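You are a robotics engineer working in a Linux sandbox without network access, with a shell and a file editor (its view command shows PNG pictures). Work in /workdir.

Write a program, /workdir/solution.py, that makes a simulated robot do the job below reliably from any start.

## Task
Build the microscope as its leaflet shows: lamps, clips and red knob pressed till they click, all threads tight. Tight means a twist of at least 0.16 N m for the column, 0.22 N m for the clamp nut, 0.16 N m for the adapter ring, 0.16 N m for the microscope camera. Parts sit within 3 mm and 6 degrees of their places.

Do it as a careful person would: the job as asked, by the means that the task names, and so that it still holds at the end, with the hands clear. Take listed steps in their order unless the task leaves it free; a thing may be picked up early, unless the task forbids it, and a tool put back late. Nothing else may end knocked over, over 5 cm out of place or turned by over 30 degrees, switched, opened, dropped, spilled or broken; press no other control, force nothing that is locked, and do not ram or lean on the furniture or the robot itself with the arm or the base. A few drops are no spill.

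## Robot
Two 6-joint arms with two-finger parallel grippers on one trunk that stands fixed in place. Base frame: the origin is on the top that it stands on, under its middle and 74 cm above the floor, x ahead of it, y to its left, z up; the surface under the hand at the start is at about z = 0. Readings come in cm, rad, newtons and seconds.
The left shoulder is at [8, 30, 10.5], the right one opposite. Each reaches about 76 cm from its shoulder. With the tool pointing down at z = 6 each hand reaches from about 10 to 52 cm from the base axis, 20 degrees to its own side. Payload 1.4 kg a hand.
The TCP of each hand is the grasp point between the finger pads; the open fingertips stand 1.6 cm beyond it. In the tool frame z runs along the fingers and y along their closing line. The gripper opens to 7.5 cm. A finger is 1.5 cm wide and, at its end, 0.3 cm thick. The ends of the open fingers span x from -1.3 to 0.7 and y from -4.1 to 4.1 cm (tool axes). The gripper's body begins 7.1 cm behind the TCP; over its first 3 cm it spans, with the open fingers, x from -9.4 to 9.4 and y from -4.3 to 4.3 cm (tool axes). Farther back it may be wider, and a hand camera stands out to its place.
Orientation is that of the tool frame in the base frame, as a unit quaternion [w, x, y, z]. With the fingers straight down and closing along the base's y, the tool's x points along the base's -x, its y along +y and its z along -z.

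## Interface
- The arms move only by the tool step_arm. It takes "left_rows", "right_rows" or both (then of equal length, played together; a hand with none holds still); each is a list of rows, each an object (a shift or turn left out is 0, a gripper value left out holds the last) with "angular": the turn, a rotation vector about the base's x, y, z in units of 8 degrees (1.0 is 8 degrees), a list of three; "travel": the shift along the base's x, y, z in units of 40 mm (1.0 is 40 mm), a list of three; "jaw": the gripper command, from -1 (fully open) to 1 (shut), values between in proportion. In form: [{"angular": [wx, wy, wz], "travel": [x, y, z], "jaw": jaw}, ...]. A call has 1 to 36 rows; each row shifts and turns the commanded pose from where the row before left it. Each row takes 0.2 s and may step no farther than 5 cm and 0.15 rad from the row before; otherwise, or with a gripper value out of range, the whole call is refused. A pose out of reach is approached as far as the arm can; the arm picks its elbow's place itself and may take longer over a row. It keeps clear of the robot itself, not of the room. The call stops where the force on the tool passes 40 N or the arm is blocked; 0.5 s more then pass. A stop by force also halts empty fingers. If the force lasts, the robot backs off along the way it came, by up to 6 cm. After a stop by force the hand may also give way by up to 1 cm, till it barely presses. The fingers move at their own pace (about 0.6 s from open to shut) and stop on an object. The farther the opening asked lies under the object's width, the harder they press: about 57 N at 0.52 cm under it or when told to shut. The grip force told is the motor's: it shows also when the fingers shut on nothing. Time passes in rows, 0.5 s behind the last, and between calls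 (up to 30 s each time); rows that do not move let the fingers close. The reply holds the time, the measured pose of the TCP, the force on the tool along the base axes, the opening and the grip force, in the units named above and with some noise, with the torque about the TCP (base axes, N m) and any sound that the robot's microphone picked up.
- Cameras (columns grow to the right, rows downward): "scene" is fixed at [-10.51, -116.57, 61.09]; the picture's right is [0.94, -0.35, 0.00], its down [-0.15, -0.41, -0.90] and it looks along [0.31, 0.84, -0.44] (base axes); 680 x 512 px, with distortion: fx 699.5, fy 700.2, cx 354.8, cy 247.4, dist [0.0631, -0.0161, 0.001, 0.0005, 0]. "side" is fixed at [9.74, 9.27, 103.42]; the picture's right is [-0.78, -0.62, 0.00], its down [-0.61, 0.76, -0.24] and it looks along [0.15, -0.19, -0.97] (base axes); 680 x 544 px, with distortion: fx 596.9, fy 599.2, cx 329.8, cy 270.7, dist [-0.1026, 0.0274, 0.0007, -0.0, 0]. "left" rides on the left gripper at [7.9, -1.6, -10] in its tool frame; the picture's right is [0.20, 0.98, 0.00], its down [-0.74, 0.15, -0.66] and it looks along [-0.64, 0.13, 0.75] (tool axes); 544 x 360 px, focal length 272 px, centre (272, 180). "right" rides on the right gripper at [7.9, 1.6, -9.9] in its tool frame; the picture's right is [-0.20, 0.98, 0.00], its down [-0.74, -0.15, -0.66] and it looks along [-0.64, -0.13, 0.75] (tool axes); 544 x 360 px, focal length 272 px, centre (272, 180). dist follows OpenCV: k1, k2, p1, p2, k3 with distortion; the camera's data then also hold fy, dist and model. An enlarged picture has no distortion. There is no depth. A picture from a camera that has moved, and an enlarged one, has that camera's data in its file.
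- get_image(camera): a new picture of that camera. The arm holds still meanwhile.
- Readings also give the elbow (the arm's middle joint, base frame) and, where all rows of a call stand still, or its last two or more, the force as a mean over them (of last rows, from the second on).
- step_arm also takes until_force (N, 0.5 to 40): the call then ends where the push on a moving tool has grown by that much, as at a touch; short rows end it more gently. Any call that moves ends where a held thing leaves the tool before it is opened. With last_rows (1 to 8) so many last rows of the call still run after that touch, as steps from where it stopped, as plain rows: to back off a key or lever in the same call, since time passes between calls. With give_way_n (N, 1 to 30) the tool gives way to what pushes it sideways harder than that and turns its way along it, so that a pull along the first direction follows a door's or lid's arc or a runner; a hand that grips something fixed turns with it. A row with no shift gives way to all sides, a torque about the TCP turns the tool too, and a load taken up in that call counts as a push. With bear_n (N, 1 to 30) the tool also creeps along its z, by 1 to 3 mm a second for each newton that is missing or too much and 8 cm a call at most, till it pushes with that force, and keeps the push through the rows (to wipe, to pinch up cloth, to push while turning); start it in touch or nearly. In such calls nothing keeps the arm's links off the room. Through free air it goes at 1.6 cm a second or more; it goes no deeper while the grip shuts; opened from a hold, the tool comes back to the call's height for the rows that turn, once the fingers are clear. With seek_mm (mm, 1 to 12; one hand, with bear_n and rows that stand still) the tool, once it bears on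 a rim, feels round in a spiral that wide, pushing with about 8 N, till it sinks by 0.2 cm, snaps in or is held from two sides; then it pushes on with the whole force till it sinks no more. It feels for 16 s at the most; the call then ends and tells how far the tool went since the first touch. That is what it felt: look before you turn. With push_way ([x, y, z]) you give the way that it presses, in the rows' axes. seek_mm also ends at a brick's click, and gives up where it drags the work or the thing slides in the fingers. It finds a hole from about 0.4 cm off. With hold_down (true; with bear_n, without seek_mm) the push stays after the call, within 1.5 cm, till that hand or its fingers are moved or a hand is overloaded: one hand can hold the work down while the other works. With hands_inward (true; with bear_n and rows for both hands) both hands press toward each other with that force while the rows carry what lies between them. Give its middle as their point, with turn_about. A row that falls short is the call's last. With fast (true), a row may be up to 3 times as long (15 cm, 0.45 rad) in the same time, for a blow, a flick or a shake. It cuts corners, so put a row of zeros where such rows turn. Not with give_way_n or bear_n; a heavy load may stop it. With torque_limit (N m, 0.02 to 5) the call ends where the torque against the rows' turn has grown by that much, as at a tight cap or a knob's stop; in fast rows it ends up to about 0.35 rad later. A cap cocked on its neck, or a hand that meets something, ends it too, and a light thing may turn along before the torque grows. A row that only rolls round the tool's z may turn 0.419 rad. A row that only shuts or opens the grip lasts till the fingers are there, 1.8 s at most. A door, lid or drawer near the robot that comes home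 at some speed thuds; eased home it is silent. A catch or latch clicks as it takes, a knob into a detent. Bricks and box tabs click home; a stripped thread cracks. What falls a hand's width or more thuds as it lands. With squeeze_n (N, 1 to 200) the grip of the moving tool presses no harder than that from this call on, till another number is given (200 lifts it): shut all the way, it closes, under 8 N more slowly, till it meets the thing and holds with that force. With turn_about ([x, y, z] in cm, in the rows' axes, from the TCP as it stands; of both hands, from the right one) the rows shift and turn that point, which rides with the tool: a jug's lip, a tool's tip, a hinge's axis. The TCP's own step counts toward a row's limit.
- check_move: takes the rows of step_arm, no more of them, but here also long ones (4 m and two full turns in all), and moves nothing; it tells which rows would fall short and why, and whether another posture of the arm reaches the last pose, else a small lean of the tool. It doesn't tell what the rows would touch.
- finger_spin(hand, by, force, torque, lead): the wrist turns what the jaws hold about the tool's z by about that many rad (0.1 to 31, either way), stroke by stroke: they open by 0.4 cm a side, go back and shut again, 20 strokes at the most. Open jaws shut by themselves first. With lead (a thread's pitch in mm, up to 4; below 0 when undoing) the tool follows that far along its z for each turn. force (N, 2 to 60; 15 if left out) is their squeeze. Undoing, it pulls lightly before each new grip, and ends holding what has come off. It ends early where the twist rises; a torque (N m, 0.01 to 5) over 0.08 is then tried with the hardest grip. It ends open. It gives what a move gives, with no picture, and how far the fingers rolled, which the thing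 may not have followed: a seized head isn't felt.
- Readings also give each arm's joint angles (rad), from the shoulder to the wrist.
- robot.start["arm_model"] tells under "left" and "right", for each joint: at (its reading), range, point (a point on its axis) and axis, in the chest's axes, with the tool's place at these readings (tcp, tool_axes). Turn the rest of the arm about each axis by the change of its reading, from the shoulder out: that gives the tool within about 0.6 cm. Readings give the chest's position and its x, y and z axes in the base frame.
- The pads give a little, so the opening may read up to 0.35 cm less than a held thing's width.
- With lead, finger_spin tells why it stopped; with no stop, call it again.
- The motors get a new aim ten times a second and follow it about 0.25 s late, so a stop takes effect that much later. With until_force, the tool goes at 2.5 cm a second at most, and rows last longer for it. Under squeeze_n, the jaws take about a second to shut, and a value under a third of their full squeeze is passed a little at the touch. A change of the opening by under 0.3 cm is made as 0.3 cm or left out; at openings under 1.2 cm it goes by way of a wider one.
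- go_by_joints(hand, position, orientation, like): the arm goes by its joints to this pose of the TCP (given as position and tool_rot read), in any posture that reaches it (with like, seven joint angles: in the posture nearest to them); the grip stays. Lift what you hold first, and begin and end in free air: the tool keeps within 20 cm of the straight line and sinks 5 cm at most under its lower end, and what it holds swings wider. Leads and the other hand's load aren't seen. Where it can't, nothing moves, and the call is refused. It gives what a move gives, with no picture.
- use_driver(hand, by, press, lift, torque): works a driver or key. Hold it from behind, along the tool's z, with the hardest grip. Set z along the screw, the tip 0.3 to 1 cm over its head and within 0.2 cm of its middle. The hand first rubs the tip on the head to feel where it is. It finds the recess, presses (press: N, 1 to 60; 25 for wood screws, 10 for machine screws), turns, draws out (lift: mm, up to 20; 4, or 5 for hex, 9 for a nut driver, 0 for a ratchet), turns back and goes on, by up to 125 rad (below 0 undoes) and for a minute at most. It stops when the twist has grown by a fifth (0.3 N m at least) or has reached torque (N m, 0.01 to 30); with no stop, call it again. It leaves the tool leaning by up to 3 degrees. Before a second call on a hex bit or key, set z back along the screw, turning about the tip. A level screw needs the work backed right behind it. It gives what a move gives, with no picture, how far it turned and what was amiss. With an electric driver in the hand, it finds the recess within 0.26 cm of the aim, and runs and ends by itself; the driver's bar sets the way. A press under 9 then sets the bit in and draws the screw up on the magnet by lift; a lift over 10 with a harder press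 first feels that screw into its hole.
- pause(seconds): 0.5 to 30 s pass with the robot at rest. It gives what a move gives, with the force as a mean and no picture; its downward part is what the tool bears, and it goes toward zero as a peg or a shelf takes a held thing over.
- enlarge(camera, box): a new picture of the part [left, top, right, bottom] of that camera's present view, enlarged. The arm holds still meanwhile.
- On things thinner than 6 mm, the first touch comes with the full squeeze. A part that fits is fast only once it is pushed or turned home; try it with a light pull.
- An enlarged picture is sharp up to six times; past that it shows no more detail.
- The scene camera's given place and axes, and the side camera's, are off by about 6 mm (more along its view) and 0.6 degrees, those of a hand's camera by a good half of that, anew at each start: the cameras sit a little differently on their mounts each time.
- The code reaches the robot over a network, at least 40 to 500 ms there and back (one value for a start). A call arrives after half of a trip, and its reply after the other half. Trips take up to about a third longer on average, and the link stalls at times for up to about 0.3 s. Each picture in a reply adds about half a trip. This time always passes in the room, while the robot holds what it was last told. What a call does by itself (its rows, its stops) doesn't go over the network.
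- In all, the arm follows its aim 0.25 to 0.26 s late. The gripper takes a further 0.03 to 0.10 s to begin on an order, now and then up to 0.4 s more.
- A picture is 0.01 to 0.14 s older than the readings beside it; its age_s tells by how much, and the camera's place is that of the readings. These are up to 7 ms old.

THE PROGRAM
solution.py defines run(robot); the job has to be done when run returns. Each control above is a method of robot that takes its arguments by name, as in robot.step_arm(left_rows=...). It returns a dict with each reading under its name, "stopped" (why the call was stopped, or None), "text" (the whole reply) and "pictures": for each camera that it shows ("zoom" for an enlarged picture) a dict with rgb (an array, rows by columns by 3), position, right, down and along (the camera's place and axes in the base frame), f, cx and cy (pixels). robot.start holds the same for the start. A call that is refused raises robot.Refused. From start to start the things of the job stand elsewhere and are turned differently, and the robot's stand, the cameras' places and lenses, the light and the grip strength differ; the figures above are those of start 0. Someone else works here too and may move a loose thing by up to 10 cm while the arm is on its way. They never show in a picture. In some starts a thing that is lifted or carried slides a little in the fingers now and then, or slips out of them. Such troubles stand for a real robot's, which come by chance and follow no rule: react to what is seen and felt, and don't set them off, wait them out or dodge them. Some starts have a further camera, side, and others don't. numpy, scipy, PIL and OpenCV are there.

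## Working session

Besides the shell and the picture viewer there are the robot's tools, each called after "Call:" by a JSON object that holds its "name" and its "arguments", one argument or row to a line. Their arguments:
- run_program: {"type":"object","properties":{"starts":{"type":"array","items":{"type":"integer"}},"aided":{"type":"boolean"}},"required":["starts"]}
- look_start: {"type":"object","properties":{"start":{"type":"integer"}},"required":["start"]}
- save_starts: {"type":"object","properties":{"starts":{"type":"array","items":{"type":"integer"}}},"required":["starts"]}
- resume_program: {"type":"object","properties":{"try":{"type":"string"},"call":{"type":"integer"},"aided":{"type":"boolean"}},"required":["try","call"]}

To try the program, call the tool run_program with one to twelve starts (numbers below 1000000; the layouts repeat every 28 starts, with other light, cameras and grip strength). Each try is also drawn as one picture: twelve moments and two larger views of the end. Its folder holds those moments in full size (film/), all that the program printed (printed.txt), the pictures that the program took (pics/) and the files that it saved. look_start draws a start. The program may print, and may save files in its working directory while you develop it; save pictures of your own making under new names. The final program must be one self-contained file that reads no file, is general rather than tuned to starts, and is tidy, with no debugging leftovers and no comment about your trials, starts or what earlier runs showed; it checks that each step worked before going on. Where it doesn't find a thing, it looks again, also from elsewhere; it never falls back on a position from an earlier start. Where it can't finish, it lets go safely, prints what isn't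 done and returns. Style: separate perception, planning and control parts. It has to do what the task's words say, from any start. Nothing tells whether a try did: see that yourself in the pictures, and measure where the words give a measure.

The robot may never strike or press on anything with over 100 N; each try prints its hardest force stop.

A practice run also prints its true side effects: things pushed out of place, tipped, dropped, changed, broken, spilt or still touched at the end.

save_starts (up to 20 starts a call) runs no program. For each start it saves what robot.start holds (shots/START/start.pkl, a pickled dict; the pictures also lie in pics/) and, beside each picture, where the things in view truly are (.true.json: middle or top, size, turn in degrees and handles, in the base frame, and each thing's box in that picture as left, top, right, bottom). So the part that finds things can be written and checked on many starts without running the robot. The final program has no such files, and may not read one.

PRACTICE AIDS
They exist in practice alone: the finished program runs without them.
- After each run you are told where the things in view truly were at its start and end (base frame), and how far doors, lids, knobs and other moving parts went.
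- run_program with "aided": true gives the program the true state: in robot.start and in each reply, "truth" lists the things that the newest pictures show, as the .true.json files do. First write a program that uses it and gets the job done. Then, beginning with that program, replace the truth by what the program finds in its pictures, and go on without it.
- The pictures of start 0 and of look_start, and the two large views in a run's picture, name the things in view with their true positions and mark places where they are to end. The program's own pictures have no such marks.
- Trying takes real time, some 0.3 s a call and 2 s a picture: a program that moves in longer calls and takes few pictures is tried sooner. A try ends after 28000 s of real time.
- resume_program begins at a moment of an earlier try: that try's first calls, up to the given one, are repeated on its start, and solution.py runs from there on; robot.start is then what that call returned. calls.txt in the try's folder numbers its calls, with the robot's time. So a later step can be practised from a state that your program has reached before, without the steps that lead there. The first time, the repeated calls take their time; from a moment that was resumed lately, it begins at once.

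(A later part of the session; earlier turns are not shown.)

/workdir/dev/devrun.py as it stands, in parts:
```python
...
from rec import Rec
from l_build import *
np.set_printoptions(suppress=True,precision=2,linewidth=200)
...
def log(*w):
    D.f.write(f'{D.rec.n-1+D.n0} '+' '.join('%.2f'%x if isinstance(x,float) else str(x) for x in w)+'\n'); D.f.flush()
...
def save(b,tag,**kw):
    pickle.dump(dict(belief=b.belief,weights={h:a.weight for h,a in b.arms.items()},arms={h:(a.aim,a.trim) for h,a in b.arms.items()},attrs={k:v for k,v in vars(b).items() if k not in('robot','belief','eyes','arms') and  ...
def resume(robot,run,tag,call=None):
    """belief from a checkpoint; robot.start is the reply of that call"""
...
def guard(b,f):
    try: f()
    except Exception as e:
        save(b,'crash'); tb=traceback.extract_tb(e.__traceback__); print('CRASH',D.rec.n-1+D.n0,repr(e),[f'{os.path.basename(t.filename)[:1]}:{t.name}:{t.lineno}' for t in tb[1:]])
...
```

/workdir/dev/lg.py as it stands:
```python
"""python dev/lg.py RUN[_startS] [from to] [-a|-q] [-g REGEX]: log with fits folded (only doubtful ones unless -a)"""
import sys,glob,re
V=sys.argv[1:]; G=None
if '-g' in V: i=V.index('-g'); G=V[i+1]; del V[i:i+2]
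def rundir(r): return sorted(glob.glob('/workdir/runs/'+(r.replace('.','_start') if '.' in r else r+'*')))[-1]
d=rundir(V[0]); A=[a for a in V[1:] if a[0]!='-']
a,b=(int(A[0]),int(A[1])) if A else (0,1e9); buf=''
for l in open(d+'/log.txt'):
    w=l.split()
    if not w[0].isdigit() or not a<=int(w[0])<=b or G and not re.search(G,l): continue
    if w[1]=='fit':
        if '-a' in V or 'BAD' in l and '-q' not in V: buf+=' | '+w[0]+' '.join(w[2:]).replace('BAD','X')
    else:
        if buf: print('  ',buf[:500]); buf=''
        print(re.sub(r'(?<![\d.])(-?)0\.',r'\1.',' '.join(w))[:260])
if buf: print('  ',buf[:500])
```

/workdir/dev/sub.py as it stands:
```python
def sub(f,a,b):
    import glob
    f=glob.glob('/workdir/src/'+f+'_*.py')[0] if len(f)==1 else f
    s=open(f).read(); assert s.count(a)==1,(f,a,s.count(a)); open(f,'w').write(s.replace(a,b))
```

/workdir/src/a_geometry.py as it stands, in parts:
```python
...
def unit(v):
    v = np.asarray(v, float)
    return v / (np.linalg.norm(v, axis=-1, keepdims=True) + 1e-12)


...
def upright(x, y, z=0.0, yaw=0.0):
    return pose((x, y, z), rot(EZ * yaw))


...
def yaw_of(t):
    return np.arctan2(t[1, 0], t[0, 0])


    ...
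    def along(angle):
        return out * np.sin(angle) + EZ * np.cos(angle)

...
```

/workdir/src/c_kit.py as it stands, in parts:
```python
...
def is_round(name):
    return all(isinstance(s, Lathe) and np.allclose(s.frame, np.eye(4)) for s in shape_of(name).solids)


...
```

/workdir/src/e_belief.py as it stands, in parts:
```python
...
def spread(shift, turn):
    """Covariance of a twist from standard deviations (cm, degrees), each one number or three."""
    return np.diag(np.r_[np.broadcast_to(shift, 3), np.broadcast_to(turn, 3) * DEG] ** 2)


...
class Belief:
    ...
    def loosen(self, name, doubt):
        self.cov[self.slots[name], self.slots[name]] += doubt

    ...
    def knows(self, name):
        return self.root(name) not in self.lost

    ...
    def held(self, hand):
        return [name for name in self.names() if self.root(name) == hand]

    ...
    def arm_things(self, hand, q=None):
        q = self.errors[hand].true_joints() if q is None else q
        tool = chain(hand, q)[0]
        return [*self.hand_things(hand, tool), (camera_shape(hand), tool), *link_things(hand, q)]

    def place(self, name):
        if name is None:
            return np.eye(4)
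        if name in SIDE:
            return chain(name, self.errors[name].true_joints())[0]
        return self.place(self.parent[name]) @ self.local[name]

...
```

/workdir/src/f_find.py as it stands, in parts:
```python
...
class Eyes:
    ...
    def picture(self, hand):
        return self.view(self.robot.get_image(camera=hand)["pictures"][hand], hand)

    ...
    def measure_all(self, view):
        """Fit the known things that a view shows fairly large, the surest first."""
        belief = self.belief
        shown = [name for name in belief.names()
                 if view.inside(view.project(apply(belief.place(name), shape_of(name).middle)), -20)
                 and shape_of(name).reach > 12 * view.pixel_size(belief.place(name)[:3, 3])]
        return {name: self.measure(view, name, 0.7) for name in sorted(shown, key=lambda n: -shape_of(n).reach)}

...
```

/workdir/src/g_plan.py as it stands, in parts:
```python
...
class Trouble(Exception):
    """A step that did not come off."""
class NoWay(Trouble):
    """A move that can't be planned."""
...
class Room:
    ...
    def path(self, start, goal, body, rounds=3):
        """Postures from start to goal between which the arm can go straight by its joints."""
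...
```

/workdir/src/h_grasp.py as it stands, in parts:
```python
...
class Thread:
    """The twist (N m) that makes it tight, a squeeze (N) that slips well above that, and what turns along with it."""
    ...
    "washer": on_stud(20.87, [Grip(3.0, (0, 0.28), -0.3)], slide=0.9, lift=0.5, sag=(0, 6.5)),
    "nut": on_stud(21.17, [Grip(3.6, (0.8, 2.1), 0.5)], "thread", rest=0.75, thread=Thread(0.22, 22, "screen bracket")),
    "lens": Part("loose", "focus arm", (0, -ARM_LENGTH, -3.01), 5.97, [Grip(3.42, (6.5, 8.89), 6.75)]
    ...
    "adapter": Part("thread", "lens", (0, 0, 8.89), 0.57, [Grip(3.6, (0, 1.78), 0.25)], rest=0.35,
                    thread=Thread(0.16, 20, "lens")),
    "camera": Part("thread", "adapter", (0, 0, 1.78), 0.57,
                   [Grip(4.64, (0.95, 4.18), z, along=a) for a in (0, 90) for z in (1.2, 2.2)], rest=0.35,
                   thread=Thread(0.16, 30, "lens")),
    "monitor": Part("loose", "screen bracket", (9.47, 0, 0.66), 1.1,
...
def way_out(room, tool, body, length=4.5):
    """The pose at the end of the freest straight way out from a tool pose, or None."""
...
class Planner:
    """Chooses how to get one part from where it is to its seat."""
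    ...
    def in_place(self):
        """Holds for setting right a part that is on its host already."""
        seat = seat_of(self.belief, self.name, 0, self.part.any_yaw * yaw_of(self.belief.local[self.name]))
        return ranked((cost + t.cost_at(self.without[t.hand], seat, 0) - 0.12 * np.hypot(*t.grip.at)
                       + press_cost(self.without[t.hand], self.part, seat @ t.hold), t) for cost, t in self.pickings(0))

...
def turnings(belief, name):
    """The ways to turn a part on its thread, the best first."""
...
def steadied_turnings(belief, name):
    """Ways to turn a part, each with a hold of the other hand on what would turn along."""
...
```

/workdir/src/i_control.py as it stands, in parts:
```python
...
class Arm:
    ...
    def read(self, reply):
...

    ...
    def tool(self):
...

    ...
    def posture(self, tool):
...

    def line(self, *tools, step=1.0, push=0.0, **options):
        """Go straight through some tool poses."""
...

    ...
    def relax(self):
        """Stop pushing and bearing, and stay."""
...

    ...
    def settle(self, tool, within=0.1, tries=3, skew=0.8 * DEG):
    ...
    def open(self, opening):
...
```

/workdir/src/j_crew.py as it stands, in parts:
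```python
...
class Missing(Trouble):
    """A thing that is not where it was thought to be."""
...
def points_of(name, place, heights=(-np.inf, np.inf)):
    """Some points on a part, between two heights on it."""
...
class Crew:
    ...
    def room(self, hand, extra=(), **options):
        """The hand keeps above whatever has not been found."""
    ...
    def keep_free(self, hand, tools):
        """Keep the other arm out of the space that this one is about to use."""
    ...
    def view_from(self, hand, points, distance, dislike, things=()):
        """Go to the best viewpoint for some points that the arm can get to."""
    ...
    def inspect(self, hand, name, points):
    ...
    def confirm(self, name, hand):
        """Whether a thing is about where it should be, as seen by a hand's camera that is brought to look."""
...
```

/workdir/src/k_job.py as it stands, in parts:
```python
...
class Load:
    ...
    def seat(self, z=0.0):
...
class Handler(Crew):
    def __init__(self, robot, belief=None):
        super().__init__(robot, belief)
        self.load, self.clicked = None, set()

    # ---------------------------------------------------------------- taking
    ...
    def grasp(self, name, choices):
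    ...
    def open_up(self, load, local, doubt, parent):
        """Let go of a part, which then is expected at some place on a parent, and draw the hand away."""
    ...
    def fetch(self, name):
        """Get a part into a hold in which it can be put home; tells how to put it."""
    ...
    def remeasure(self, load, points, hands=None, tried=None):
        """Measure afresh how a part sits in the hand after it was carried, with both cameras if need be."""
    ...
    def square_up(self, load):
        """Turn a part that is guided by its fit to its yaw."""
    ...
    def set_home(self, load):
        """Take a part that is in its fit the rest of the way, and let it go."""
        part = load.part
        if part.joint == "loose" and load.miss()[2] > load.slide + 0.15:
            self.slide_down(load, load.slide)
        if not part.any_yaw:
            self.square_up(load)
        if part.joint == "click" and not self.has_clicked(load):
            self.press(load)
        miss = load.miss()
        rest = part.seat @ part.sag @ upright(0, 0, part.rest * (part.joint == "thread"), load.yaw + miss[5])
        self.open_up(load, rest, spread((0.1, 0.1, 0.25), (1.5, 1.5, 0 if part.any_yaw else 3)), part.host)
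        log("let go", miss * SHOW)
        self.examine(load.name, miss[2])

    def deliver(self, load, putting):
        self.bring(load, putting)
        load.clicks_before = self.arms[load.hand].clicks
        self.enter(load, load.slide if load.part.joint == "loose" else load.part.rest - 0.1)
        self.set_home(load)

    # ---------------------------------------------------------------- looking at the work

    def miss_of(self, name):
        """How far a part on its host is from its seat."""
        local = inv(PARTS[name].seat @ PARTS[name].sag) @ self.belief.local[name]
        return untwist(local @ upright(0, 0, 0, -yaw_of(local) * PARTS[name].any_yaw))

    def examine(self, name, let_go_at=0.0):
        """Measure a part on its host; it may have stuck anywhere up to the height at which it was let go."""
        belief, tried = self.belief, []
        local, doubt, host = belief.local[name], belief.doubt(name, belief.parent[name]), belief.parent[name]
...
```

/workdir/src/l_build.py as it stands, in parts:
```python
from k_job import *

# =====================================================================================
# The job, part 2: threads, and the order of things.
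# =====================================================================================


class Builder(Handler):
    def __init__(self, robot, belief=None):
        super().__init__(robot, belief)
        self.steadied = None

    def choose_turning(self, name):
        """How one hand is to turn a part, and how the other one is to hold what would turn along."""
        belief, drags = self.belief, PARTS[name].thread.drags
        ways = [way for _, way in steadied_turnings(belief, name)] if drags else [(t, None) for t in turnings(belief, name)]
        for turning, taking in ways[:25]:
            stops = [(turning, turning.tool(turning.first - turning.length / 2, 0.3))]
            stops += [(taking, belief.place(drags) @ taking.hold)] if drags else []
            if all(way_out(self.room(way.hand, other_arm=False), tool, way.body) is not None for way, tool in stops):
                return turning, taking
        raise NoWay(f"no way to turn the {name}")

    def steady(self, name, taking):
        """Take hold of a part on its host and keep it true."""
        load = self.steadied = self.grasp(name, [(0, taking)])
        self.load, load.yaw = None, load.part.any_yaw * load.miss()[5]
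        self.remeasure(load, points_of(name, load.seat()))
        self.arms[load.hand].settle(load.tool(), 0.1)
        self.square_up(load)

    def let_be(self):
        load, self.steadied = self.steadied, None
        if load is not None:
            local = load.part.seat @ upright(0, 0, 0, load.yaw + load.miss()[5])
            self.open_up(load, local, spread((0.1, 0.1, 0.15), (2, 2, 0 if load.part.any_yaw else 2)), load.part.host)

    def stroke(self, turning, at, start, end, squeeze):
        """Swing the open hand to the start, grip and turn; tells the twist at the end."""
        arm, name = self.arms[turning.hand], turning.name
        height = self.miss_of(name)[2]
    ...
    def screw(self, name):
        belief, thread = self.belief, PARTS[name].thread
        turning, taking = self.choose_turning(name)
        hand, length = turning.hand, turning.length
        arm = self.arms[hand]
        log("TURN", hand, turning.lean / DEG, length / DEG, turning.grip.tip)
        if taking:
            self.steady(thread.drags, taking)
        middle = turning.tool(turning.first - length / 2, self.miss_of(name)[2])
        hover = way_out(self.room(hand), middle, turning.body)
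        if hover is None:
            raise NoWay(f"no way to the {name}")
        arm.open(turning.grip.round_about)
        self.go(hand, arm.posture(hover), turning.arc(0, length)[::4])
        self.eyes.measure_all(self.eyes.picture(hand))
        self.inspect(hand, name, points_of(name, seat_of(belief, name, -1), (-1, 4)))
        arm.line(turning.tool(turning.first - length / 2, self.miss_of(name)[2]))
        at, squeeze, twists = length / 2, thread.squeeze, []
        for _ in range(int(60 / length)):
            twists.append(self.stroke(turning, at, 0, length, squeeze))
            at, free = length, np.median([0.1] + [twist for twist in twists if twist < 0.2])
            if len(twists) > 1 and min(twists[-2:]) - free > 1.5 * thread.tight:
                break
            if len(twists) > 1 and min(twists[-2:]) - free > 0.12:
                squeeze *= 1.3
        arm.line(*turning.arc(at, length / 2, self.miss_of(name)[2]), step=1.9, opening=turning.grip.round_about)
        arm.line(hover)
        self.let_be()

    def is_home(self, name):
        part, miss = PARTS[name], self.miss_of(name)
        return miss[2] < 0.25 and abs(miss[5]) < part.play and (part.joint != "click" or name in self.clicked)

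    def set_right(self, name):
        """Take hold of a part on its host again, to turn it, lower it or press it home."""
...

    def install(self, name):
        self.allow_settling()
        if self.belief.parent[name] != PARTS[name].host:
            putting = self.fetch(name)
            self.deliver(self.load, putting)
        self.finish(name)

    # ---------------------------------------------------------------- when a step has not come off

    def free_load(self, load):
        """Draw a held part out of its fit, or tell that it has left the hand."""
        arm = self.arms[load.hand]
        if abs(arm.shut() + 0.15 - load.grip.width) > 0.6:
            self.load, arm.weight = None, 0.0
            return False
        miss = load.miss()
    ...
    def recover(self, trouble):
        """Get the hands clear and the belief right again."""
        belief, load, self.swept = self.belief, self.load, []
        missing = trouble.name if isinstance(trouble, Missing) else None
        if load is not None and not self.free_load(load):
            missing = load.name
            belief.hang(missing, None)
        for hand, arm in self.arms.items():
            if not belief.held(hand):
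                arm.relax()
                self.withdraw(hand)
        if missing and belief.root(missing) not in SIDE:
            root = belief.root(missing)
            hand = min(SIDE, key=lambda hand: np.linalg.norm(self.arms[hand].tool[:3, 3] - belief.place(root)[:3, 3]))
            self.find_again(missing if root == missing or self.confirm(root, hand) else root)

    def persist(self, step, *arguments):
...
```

```bash
cd /workdir
python - <<'EOF'
import sys; sys.path.insert(0,'dev')
from sub import sub
open('src/l_screw.py','w').write('''from k_job import *

# =====================================================================================
# The job, part 2: threads.
# =====================================================================================


class Screwing:
    """One hand at a part on its thread, turning it stroke by stroke; at is the hand's angle along the stroke."""

    def __init__(self, crew, name):
        self.crew, self.belief, self.name, self.thread = crew, crew.belief, name, PARTS[name].thread
        self.turning, taking = self.choose()
        self.arm, self.at = crew.arms[self.turning.hand], self.turning.length / 2
        log("TURN", name, self.arm.hand, self.turning.lean / DEG, self.turning.length / DEG, self.turning.grip.tip)
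        if taking:
            crew.steady(self.thread.drags, taking)
        self.hover = way_out(crew.room(self.arm.hand), self.arc(self.at)[0], self.turning.body)
        if self.hover is None:
            raise NoWay(f"no way to the {name}")
        self.arm.open(self.turning.grip.round_about)
        crew.go(self.arm.hand, self.arm.posture(self.hover), self.turning.arc(0, self.turning.length)[::3])
        crew.eyes.measure_all(crew.eyes.picture(self.arm.hand))
        if not self.look() and not crew.confirm(name, OTHER[self.arm.hand]):
            raise Missing(name)
        self.arm.line(self.arc(self.at)[0])

    def choose(self):
        """How one hand is to turn the part, and how the other one is to hold what would turn along."""
        belief, name, drags = self.belief, self.name, self.thread.drags
        ways = [way for _, way in steadied_turnings(belief, name)] if drags else [(t, None) for t in turnings(belief, name)]
        for turning, taking in ways[:25]:
            stops = [(turning, turning.tool(turning.first - turning.length / 2, 0.3))]
            stops += [(taking, belief.place(drags) @ taking.hold)] if drags else []
            if all(way_out(self.crew.room(way.hand, other_arm=False), tool, way.body) is not None for way, tool in stops):
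                return turning, taking
        raise NoWay(f"no way to turn the {name}")

    @property
    def height(self):
        return self.crew.miss_of(self.name)[2]

    def arc(self, end):
        return self.turning.arc(self.at, end, self.height)[1:]

    def look(self):
        foot = points_of(self.name, self.belief.place(self.name) @ upright(0, 0, -1), (-1, 5.5))
        return self.crew.inspect(self.arm.hand, self.name, foot)

    def square(self, angle):
        """The first angle from a given one on at which the fingers meet the part's faces squarely."""
        if is_round(self.name):
            return angle
        yaw = yaw_of(inv(PARTS[self.name].seat) @ self.belief.local[self.name])
        return angle + (self.turning.first - angle - yaw + 3 * DEG) % (np.pi / 2) - 3 * DEG

    def reach_back(self, start):
        """Swing the open hand to where the next stroke can begin."""
        for opening in (self.turning.grip.round_about, None):
            goal = self.square(start)
            if opening or abs(goal - self.at) > 2 * DEG:
                self.arm.line(*self.arc(goal), step=1.9, opening=opening)
                self.at = goal
                self.look()

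    def turn(self, end, squeeze):
        """Grip the part if need be, and turn it; tells the twist at the end, or None if the fingers came off."""
        arm, belief, angle = self.arm, self.belief, end - self.at
        grip = dict(opening=0, squeeze_n=squeeze) if belief.opening[arm.hand] > self.turning.grip.width + 0.4 else {}
        try:
            arm.line(*self.arc(end), push=2, step=1.9, rest=1, **grip)
            twist = np.sign(angle) * arm.twist(belief.place(self.name)[:3, 3])
        except Trouble:
            twist = None
        self.at = end
        belief.local[self.name] = belief.local[self.name] @ upright(0, 0, 0, -angle)
        belief.loosen(self.name, spread((0.02, 0.02, 0.04 * abs(angle)), (0.3, 0.3, 0 if is_round(self.name) else 5)))
        log("turn", angle / DEG, twist, arm.force, self.height, belief.opening[arm.hand])
        return twist

    def stroke(self, squeeze, most=np.inf):
        """One stroke, in short pieces near the seat; tells the twist at its end."""
        self.reach_back(max(0, (self.turning.length - most) / 2) if is_round(self.name) else 0)
        end = min(self.turning.length, self.at + most)
        for angle in np.linspace(self.at, end, 2 + int((end - self.at) / (36 * DEG)) * (self.height < 0.17))[1:]:
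            twist = self.turn(angle, squeeze)
            if twist is None or twist > 0.24:
                break
        return twist or 0.0

    def run_down(self, height):
        for _ in range(int(55 / self.turning.length)):
            if self.height < height or self.stroke(self.thread.squeeze) > 0.24:
                return
        raise Trouble(f"the {self.name} turns without going down")

    def tighten(self):
        """Turn on till a fresh grip, too, meets with more than the twist that is asked for and the arm's own friction."""
        squeeze = self.thread.squeeze
        for _ in range(8):
            self.run_down(-np.inf)
            twist = self.stroke(squeeze, 25 * DEG)
            if twist > self.thread.tight + 0.2:
                return
            squeeze = min(squeeze * (1.25 if twist > 0.2 else 1), 200)
        raise Trouble(f"the {self.name} doesn't get tight")

    def back_off(self, angle):
        length = self.turning.length
        for _ in range(int(np.ceil(angle / length))):
            self.reach_back(length if is_round(self.name) else length - np.pi / 2)
            self.turn(0, 200)

    def leave(self):
        self.arm.line(*self.arc(self.turning.length / 2), step=1.9, opening=self.turning.grip.round_about)
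        self.look()
        self.arm.line(self.hover)
        self.crew.let_be()
''')
s=open('src/l_build.py').read()
i=s.index('class Builder'); j=s.index('    # ---------------------------------------------------------------- when a step')
open('src/m_build.py','w').write('''from l_screw import *

# =====================================================================================
# The job, part 3: the order of things, and what to do when a step has not come off.
# =====================================================================================

ARMS = ("lamp bracket", "focus arm", "screen bracket")


class Builder(Handler):
    def is_home(self, name):
        part, miss = PARTS[name], self.miss_of(name)
        return miss[2] < 0.25 and abs(miss[5]) < part.play and (part.joint != "click" or name in self.clicked)

    def set_right(self, name):
        """Take hold of a part on its host again, to turn it, lower it or press it home."""
        log("REDO", name)
        load = self.grasp(name, Planner(self.belief, name).in_place()[:25])
        load.yaw, load.clicks_before = load.part.any_yaw * load.miss()[5], self.arms[load.hand].clicks
        self.keep_free(load.hand, [self.arms[load.hand].tool, load.tool()])
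        self.remeasure(load, points_of(name, load.seat()))
        self.set_home(load)

    def arms_askew(self):
        """Measure the three arms against the base from the front; tells those that are turned too far."""
        belief, tried = self.belief, []
        for name in ARMS:
            belief.loosen(name, spread(0.02, (0.5, 0.5, 1.5)))
        points = np.vstack([points_of(name, belief.place(name))[::3] for name in ("plate", "column", *ARMS)])
        for hand in SIDE:
            front = belief.place("base")[:3, :3] @ unit((-0.45 * SIDE[hand], -1, 0.9))
            self.view_from(hand, points, 27, lambda way: 5 * np.linalg.norm(way - front), belief.arm_things(OTHER[hand]))
            self.eyes.measure_all(self.eyes.picture(hand))
        log("ARMS", *[self.miss_of(name)[2:] * SHOW[2:] for name in ARMS])
        return [name for name in ARMS if abs(self.miss_of(name)[5]) > PARTS[name].play + 0.5 * DEG * self.clamped]

    def clamp(self):
        """Run the nut down, set the arms true, which creep round meanwhile, and only then make it tight."""
        for attempt in range(3):
            screwing = Screwing(self, "nut")
            if attempt:
                screwing.back_off(2 * np.pi)
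            screwing.run_down(0.17)
            screwing.leave()
            self.clamped = False
            for _ in range(4):
                askew = [name for name in self.arms_askew() if name != "screen bracket"]
                if not askew:
                    break
                self.set_right(askew[0])
            self.screw("nut")
            self.clamped = True
            for name in (*ARMS, "washer"):
                self.settle_down(name)
            if not self.arms_askew():
                return

    def screw(self, name):
        screwing = Screwing(self, name)
        screwing.tighten()
        screwing.leave()

    def settle_down(self, name):
        """Take a part to be on its seat, turned as it was last seen."""
        local = self.rest_of(name) @ upright(0, 0, 0, yaw_of(inv(PARTS[name].seat) @ self.belief.local[name]))
        self.belief.put(name, local, spread((0.04, 0.04, 0.06), (0.7, 0.7, 0 if is_round(name) else 1)), PARTS[name].host)

    def finish(self, name):
        if name == "nut":
            self.clamp()
        elif PARTS[name].thread:
            self.screw(name)
        for _ in range(3):
            if not self.is_home(name):
                self.set_right(name)
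        if not self.is_home(name):
            raise Trouble(f"the {name} is not home")
        self.settle_down(name)

    def allow_settling(self):
        """Parts that lie loosely on the microscope may have shifted a little."""
        for name, part in PARTS.items():
            if part.joint == "loose" and self.belief.knows(name) and self.belief.parent[name] == part.host:
                self.belief.loosen(name, spread(0.02, (0.4, 0.4, 0 if part.any_yaw else 0.6)))

    def install(self, name):
        self.allow_settling()
        if self.belief.parent[name] != PARTS[name].host:
            putting = self.fetch(name)
            self.deliver(self.load, putting)
        self.finish(name)

'''+s[j:])
import os; os.remove('src/l_build.py')
sub('m','''        for hand, arm in self.arms.items():
            if not belief.held(hand):
                arm.relax()
''','''        self.let_be()
        for hand, arm in self.arms.items():
            if not belief.held(hand):
                arm.relax()
                if arm.reply.get(hand + "_finger_force", 0) > 5:
                    arm.open(min(belief.opening[hand] + 1.2, OPEN))
''')
sub('k','''        self.load, self.clicked = None, set()
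''','''        self.load, self.steadied, self.clicked, self.clamped = None, None, set(), False
''')
sub('k','''rest = part.seat @ part.sag @ upright(''','''rest = self.rest_of(load.name) @ upright(''')
sub('k','''    # ---------------------------------------------------------------- looking at the work

''','''    # ---------------------------------------------------------------- holding the work

    def steady(self, name, taking):
        """Take hold of a part on its host and keep it true."""
        load = self.steadied = self.grasp(name, [(0, taking)])
        self.load, load.yaw = None, load.part.any_yaw * load.miss()[5]
        self.remeasure(load, points_of(name, load.seat()))
        self.arms[load.hand].settle(load.tool(), 0.1)
        if not load.part.any_yaw:
            self.square_up(load)
        if name == "screen bracket":
            self.belief.put("washer", PARTS["washer"].seat, spread(0.06, 1), "base")

    def let_be(self):
        load, self.steadied = self.steadied, None
        if load is not None:
            local = load.part.seat @ upright(0, 0, 0, load.yaw + load.miss()[5])
            self.open_up(load, local, spread((0.1, 0.1, 0.15), (2, 2.5, 0 if load.part.any_yaw else 1.5)), load.part.host)

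    # ---------------------------------------------------------------- looking at the work

    def rest_of(self, name):
        return PARTS[name].seat if self.clamped else PARTS[name].seat @ PARTS[name].sag

''')
sub('k','''inv(PARTS[name].seat @ PARTS[name].sag) @''','''inv(self.rest_of(name)) @''')
sub('h','Thread(0.22, 22,','Thread(0.22, 33,')
sub('h','Thread(0.16, 20, "lens")','Thread(0.16, 28)')
sub('h','Thread(0.16, 30, "lens")','Thread(0.16, 30)')
sub('dev/devrun.py','from l_build import *','from m_build import *')
EOF
cat > solution.py <<'EOF'
import sys; sys.path.insert(0,'/workdir/dev')
from devrun import *
def run(robot):
    robot,b,B,S=resume(robot,'033','nut on')
    def on(k):
        p=b.fetch(k); b.deliver(b.load,p)
    def main():
        b.install('nut'); save(b,'nut')
        b.persist(b.install,'lens'); save(b,'lens')
        b.persist(on,'adapter'); save(b,'adapter on')
        s=Screwing(b,'adapter')
        for i in range(16):
            if s.stroke(28)>.24: break
        s.leave(); save(b,'adapter')
    guard(b,main)
EOF
python -c "
import sys; sys.path.insert(0,'dev')
from devrun import *
print('ok')"
```

```text
ok
```

Call:
{"name": "resume_program", "arguments": {
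  "try": "033_start1",
  "call": 784
}}

```text
start 1: the program ran to its end; ended at 1660 s after 265 calls; force stops 0; side effects: none; picture: runs/036_start1/film.png
truly, at the start (base frame, cm): microscope base middle [32.2, -7.7, 2.0], turned -97.0 degrees; stage plate middle [32.0, -42.8, 1.8], turned -90.0 degrees; collar middle [24.8, 19.3, 0.6], turned -99.0 degrees; lamp bracket middle [27.2, 6.9, 1.0], turned -92.0 degrees; ring light middle [40.3, -25.1, 1.1], turned -68.0 degrees; spacer tube middle [30.3, 14.9, 2.3], turned -68.0 degrees; focus arm middle [26.5, -22.3, 2.0], turned -91.0 degrees; screen bracket middle [44.2, 16.5, 0.9], turned -97.0 degrees; brass washer middle [33.6, -34.6, 1.7], turned -90.0 degrees; zoom lens middle [31.7, 22.1, 4.8], turned -113.0 degrees; small monitor middle [47.4, -43.8, 4.4], turned -90.0 degrees; stage clip middle [40.4, -43.3, 1.9], turned -90.0 degrees; spot lamp middle [39.9, -33.6, 4.4], turned -90.0 degrees; stage clip middle [40.4, -47.8, 1.9], turned -90.0 degrees; spot lamp middle [39.9, -38.3, 4.4], turned -90.0 degrees; dimmer knob middle [38.0, 11.9, 0.9], turned -81.0 degrees
truly, at the end (base frame, cm): microscope base middle [32.2, -7.7, 2.0], turned -97.0 degrees; stage plate middle [29.7, -7.3, 2.3], turned 36.0 degrees; collar middle [39.6, -8.5, 8.2], turned -161.0 degrees; lamp bracket middle [33.8, -7.8, 9.8], turned -97.0 degrees; ring light middle [29.6, -7.4, 10.2], turned -80.0 degrees; spacer tube middle [39.6, -8.5, 13.0], turned -140.0 degrees; focus arm middle [34.2, -7.9, 17.3], turned -96.0 degrees; screen bracket middle [38.9, -15.4, 20.2], turned -96.0 degrees; brass washer middle [39.6, -8.5, 21.0], turned -70.0 degrees; zoom lens middle [29.7, -7.4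, 17.0], turned -136.0 degrees; small monitor middle [47.4, -43.8, 4.4], turned -90.0 degrees; stage clip middle [32.4, -5.5, 3.1], turned -96.0 degrees; spot lamp middle [35.8, -2.3, 5.6], turned -96.0 degrees; stage clip middle [31.9, -9.8, 3.1], turned -96.0 degrees; spot lamp middle [34.5, -13.8, 5.6], turned -97.0 degrees; dimmer knob middle [23.1, -12.5, 3.2], turned 158.0 degrees
CRASH 1049 Trouble('the adapter is not to be found') ['s:main:10', 'm:persist:131', 'm:recover:123', 'j:find_again:158', 'j:find:150']
```

```bash
cd /workdir && python dev/lg.py 036 -q | grep -v "turn 108" | cut -c1-150 | sed -n '7,200p' | grep -v "looking for" | head -90; python dev/lg.py 036 -g "looking" | head -5
```

```text
805 squaring [.03 . .16 .13 .12 .12]
864 turn 27.00 -.00 [ 1. -1.5 2.3] .13 3.47
865 turn 27.00 .04 [-.7 -1.5 .1] .13 3.47
866 turn 27.00 .05 [-.8 -.8 -1. ] .13 3.47
867 turn 27.00 .06 [-1.3 -.3 .1] .13 3.47
877 ARMS [-.01 -.58 -.51 .46] [ .03 -.43 .61 2.32] [-.17 -1.22 -6.02 .27]
877 REDO focus arm
880 TAKE focus arm right 21.00 120.00 .80 (0, -10.0)
888 at grasp [-.14 -.06 . .09 -.31 -.01]
889 width 5.15 5.20
891 remeasured right 1 [.02 .07 . .35 .17 2.43]
894 remeasured left 1 [.01 .08 .03 .51 .04 2.44]
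896 squaring [.02 .08 .04 .54 .04 2.45]
902 squaring [ .02 .06 .01 .68 -.14 -.01]
905 let go [ .02 .06 .01 .68 -.14 -.01]
907 END focus arm [ . .1 .02 -.28 -.39 .21]
911 ARMS [-.02 -.45 -.16 -.15] [ .01 -.2 -.21 .21] [-.21 . -5.97 -1.01]
911 TURN nut left 56.00 108.00 .50
913 TAKE screen bracket right 42.00 180.00 -1.10 (13.5, .88)
920 at grasp [-.02 -.03 .03 .14 -.13 -.09]
921 width 1.72 1.76
923 remeasured right 1 [-.18 .08 .04 .09 -.23 -2.38]
926 remeasured left 1 [-.02 .12 .08 .53 .05 -2.65]
932 squaring [ . .09 .1 .3 -.01 -.08]
939 turn 27.00 .08 [ .9 -2. 1.6] .08 3.47
940 turn 27.00 .15 [ 1.2 -2.5 1.9] .08 3.47
941 turn 27.00 .09 [-1.1 .1 . ] .08 3.47
942 turn 27.00 .13 [-6.6 1. .8] .08 3.47
945 turn 27.00 .09 [ 1.6 -2.9 3.1] .06 3.43
946 turn 27.00 .08 [ 1.4 -.9 2.4] .06 3.43
947 turn 27.00 .08 [-.8 -.3 .5] .06 3.47
948 turn 27.00 .15 [-3. .3 .1] .06 3.47
951 turn 27.00 .16 [-.4 -1.2 2.9] .03 3.43
952 turn 27.00 .19 [-.2 -.1 1.7] .03 3.43
953 turn 27.00 .41 [-1.7 -2. .8] .03 3.47
956 turn 25.00 .64 [ .8 -2.5 .6] .03 3.47
966 ARMS [ .01 -.13 -.11 -.09] [-.02 -.34 .05 .33] [ .07 -.66 .24 .62]
966 SAVED nut wall 1065 cpu 36
969 TAKE lens right 70.00 60.00 6.75 (0, 0)
975 at grasp [-.01 -.11 -.03 .1 -.05 -.17]
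976 width 3.31 3.42
978 in hand True [-.1 -.01 -.05 -.2 1.03 .04] force [ . -.8 -3.2]
981 remeasured right 1 [-.38 .11 6.83 -.1 -.34 .7 ]
984 remeasured left 1 [-.39 -.01 6.83 .1 .16 .83]
989 aligned [.02 .03 6.6 .16 .01 .1 ]
990 lowered 5.07 [ .02 .02 5.32 -.33 .14 .08] [-.6 -.4 -2.3]
991 lowered 3.55 [.02 .03 4.04 .08 .06 .13] [-.5 .2 -1.4]
992 nudged [-.16 -.22 3.01 -1.23 .59 .31] [ 1.3 1.13 -.56]
993 lowered 1.77 [-.04 -.02 1.98 .18 .23 .12] [-.5 .1 -1. ]
994 lowered .00 [-.05 -.07 .21 -.16 .48 -.08] [ 1.3 .5 -.6]
997 let go [-.05 -.07 .21 -.16 .48 -.08]
999 END lens [-.02 -.03 .08 .08 .27 -. ]
999 SAVED lens wall 1125 cpu 45
1004 TAKE adapter right 42.00 72.00 .25 (0, 0)
1008 TROUBLE the adapter is not where it should be
1049 SAVED crash wall 1252 cpu 115
1013 looking for adapter [22.85 35.46 1.23]
1016 looking for adapter [19.05 31.61 1.15]
1018 looking for adapter [19.05 31.6 1.17]
1020 looking for adapter [19.08 31.79 1.18]
1021 looking for adapter [19.08 31.73 1.17]
```

```bash
cd /workdir && ls && wc -l src/*.py && cat solution.py && python dev/lg.py 036 999 1049 -a | head -120
```

```text
dev
mont.py
pics
runs
shots
solution.py
src
start0
t1.py
t10.py
t11.py
t12.py
t13.py
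t14.py
t15.py
t16.py
t17.py
t18.py
t19.py
t2.py
t20.py
t21.py
t22.py
t3.py
t4.py
t5.py
t6.py
t7.py
t8.py
t9.py
t_kin.py
v
   188 src/a_geometry.py
   228 src/b_solids.py
   173 src/c_kit.py
   187 src/d_sight.py
   184 src/e_belief.py
   214 src/f_find.py
   219 src/g_plan.py
   384 src/h_grasp.py
   165 src/i_control.py
   198 src/j_crew.py
   328 src/k_job.py
   118 src/l_screw.py
   132 src/m_build.py
  2718 total
import sys; sys.path.insert(0,'/workdir/dev')
from devrun import *
def run(robot):
    robot,b,B,S=resume(robot,'033','nut on')
    def on(k):
        p=b.fetch(k); b.deliver(b.load,p)
    def main():
        b.install('nut'); save(b,'nut')
        b.persist(b.install,'lens'); save(b,'lens')
        b.persist(on,'adapter'); save(b,'adapter on')
        s=Screwing(b,'adapter')
        for i in range(16):
            if s.stroke(28)>.24: break
        s.leave(); save(b,'adapter')
    guard(b,main)
    | 999r lamp bracket 29 0.53/1.9 X | 999r spacer 75 0.81/2.2 | 999r nut 90 0.88/2.4 | 999r screen bracket 234 0.84/2.2 | 999r focus arm 205 0.80/1.4 | 999r washer 29 0.76/0.3 | 999l lens 300 0.70/0.8 | 999r lens 256 0.82/4.4
999 END lens [-.02 -.03 .08 .08 .27 -. ]
999 SAVED lens wall 1125 cpu 45
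1004 TAKE adapter right 42.00 72.00 .25 (0, 0)
    | 1005r camera 300 0.35/1.9 X | 1005r adapter 115 0.26/2.7 X | 1006r adapter 270 0.43/2.6 X
1008 TROUBLE the adapter is not where it should be
    | 1013r camera 300 0.30/2.4 X
1013 looking for adapter [22.85 35.46 1.23]
1016 looking for adapter [19.05 31.61 1.15]
1018 looking for adapter [19.05 31.6 1.17]
    | 1020l camera 291 0.84/3.3
1020 looking for adapter [19.08 31.79 1.18]
    | 1021l camera 287 0.83/4.7
1021 looking for adapter [19.08 31.73 1.17]
    | 1022l camera 290 0.83/3.7
1022 looking for adapter [19.07 31.75 1.17]
    | 1023l camera 290 0.82/2.8
1023 looking for adapter [19.08 31.76 1.17]
    | 1024l camera 290 0.82/2.1
1024 looking for adapter [19.08 31.75 1.17]
    | 1025l camera 290 0.82/1.7
1025 looking for adapter [19.08 31.76 1.17]
    | 1026l camera 289 0.82/1.4
1026 looking for adapter [19.08 31.77 1.17]
    | 1027l camera 289 0.83/1.1
1027 looking for adapter [19.09 31.76 1.17]
1029 looking for adapter [19.1 31.64 1.17]
1030 looking for adapter [19.09 31.64 1.17]
1031 looking for adapter [19.09 31.65 1.17]
1032 looking for adapter [19.1 31.65 1.17]
1033 looking for adapter [19.1 31.65 1.17]
1034 looking for adapter [19.1 31.65 1.17]
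1035 looking for adapter [19.1 31.65 1.18]
1036 looking for adapter [19.1 31.65 1.18]
1037 looking for adapter [19.1 31.65 1.18]
1038 looking for adapter [19.11 31.66 1.17]
1040 looking for adapter [18.74 31.62 1.17]
1041 looking for adapter [18.73 31.62 1.17]
1042 looking for adapter [18.73 31.62 1.17]
1043 looking for adapter [18.73 31.62 1.17]
1044 looking for adapter [18.72 31.62 1.17]
1045 looking for adapter [18.72 31.61 1.17]
1046 looking for adapter [18.71 31.62 1.17]
1047 looking for adapter [18.71 31.62 1.17]
1048 looking for adapter [18.7 31.62 1.17]
1049 SAVED crash wall 1252 cpu 115
```

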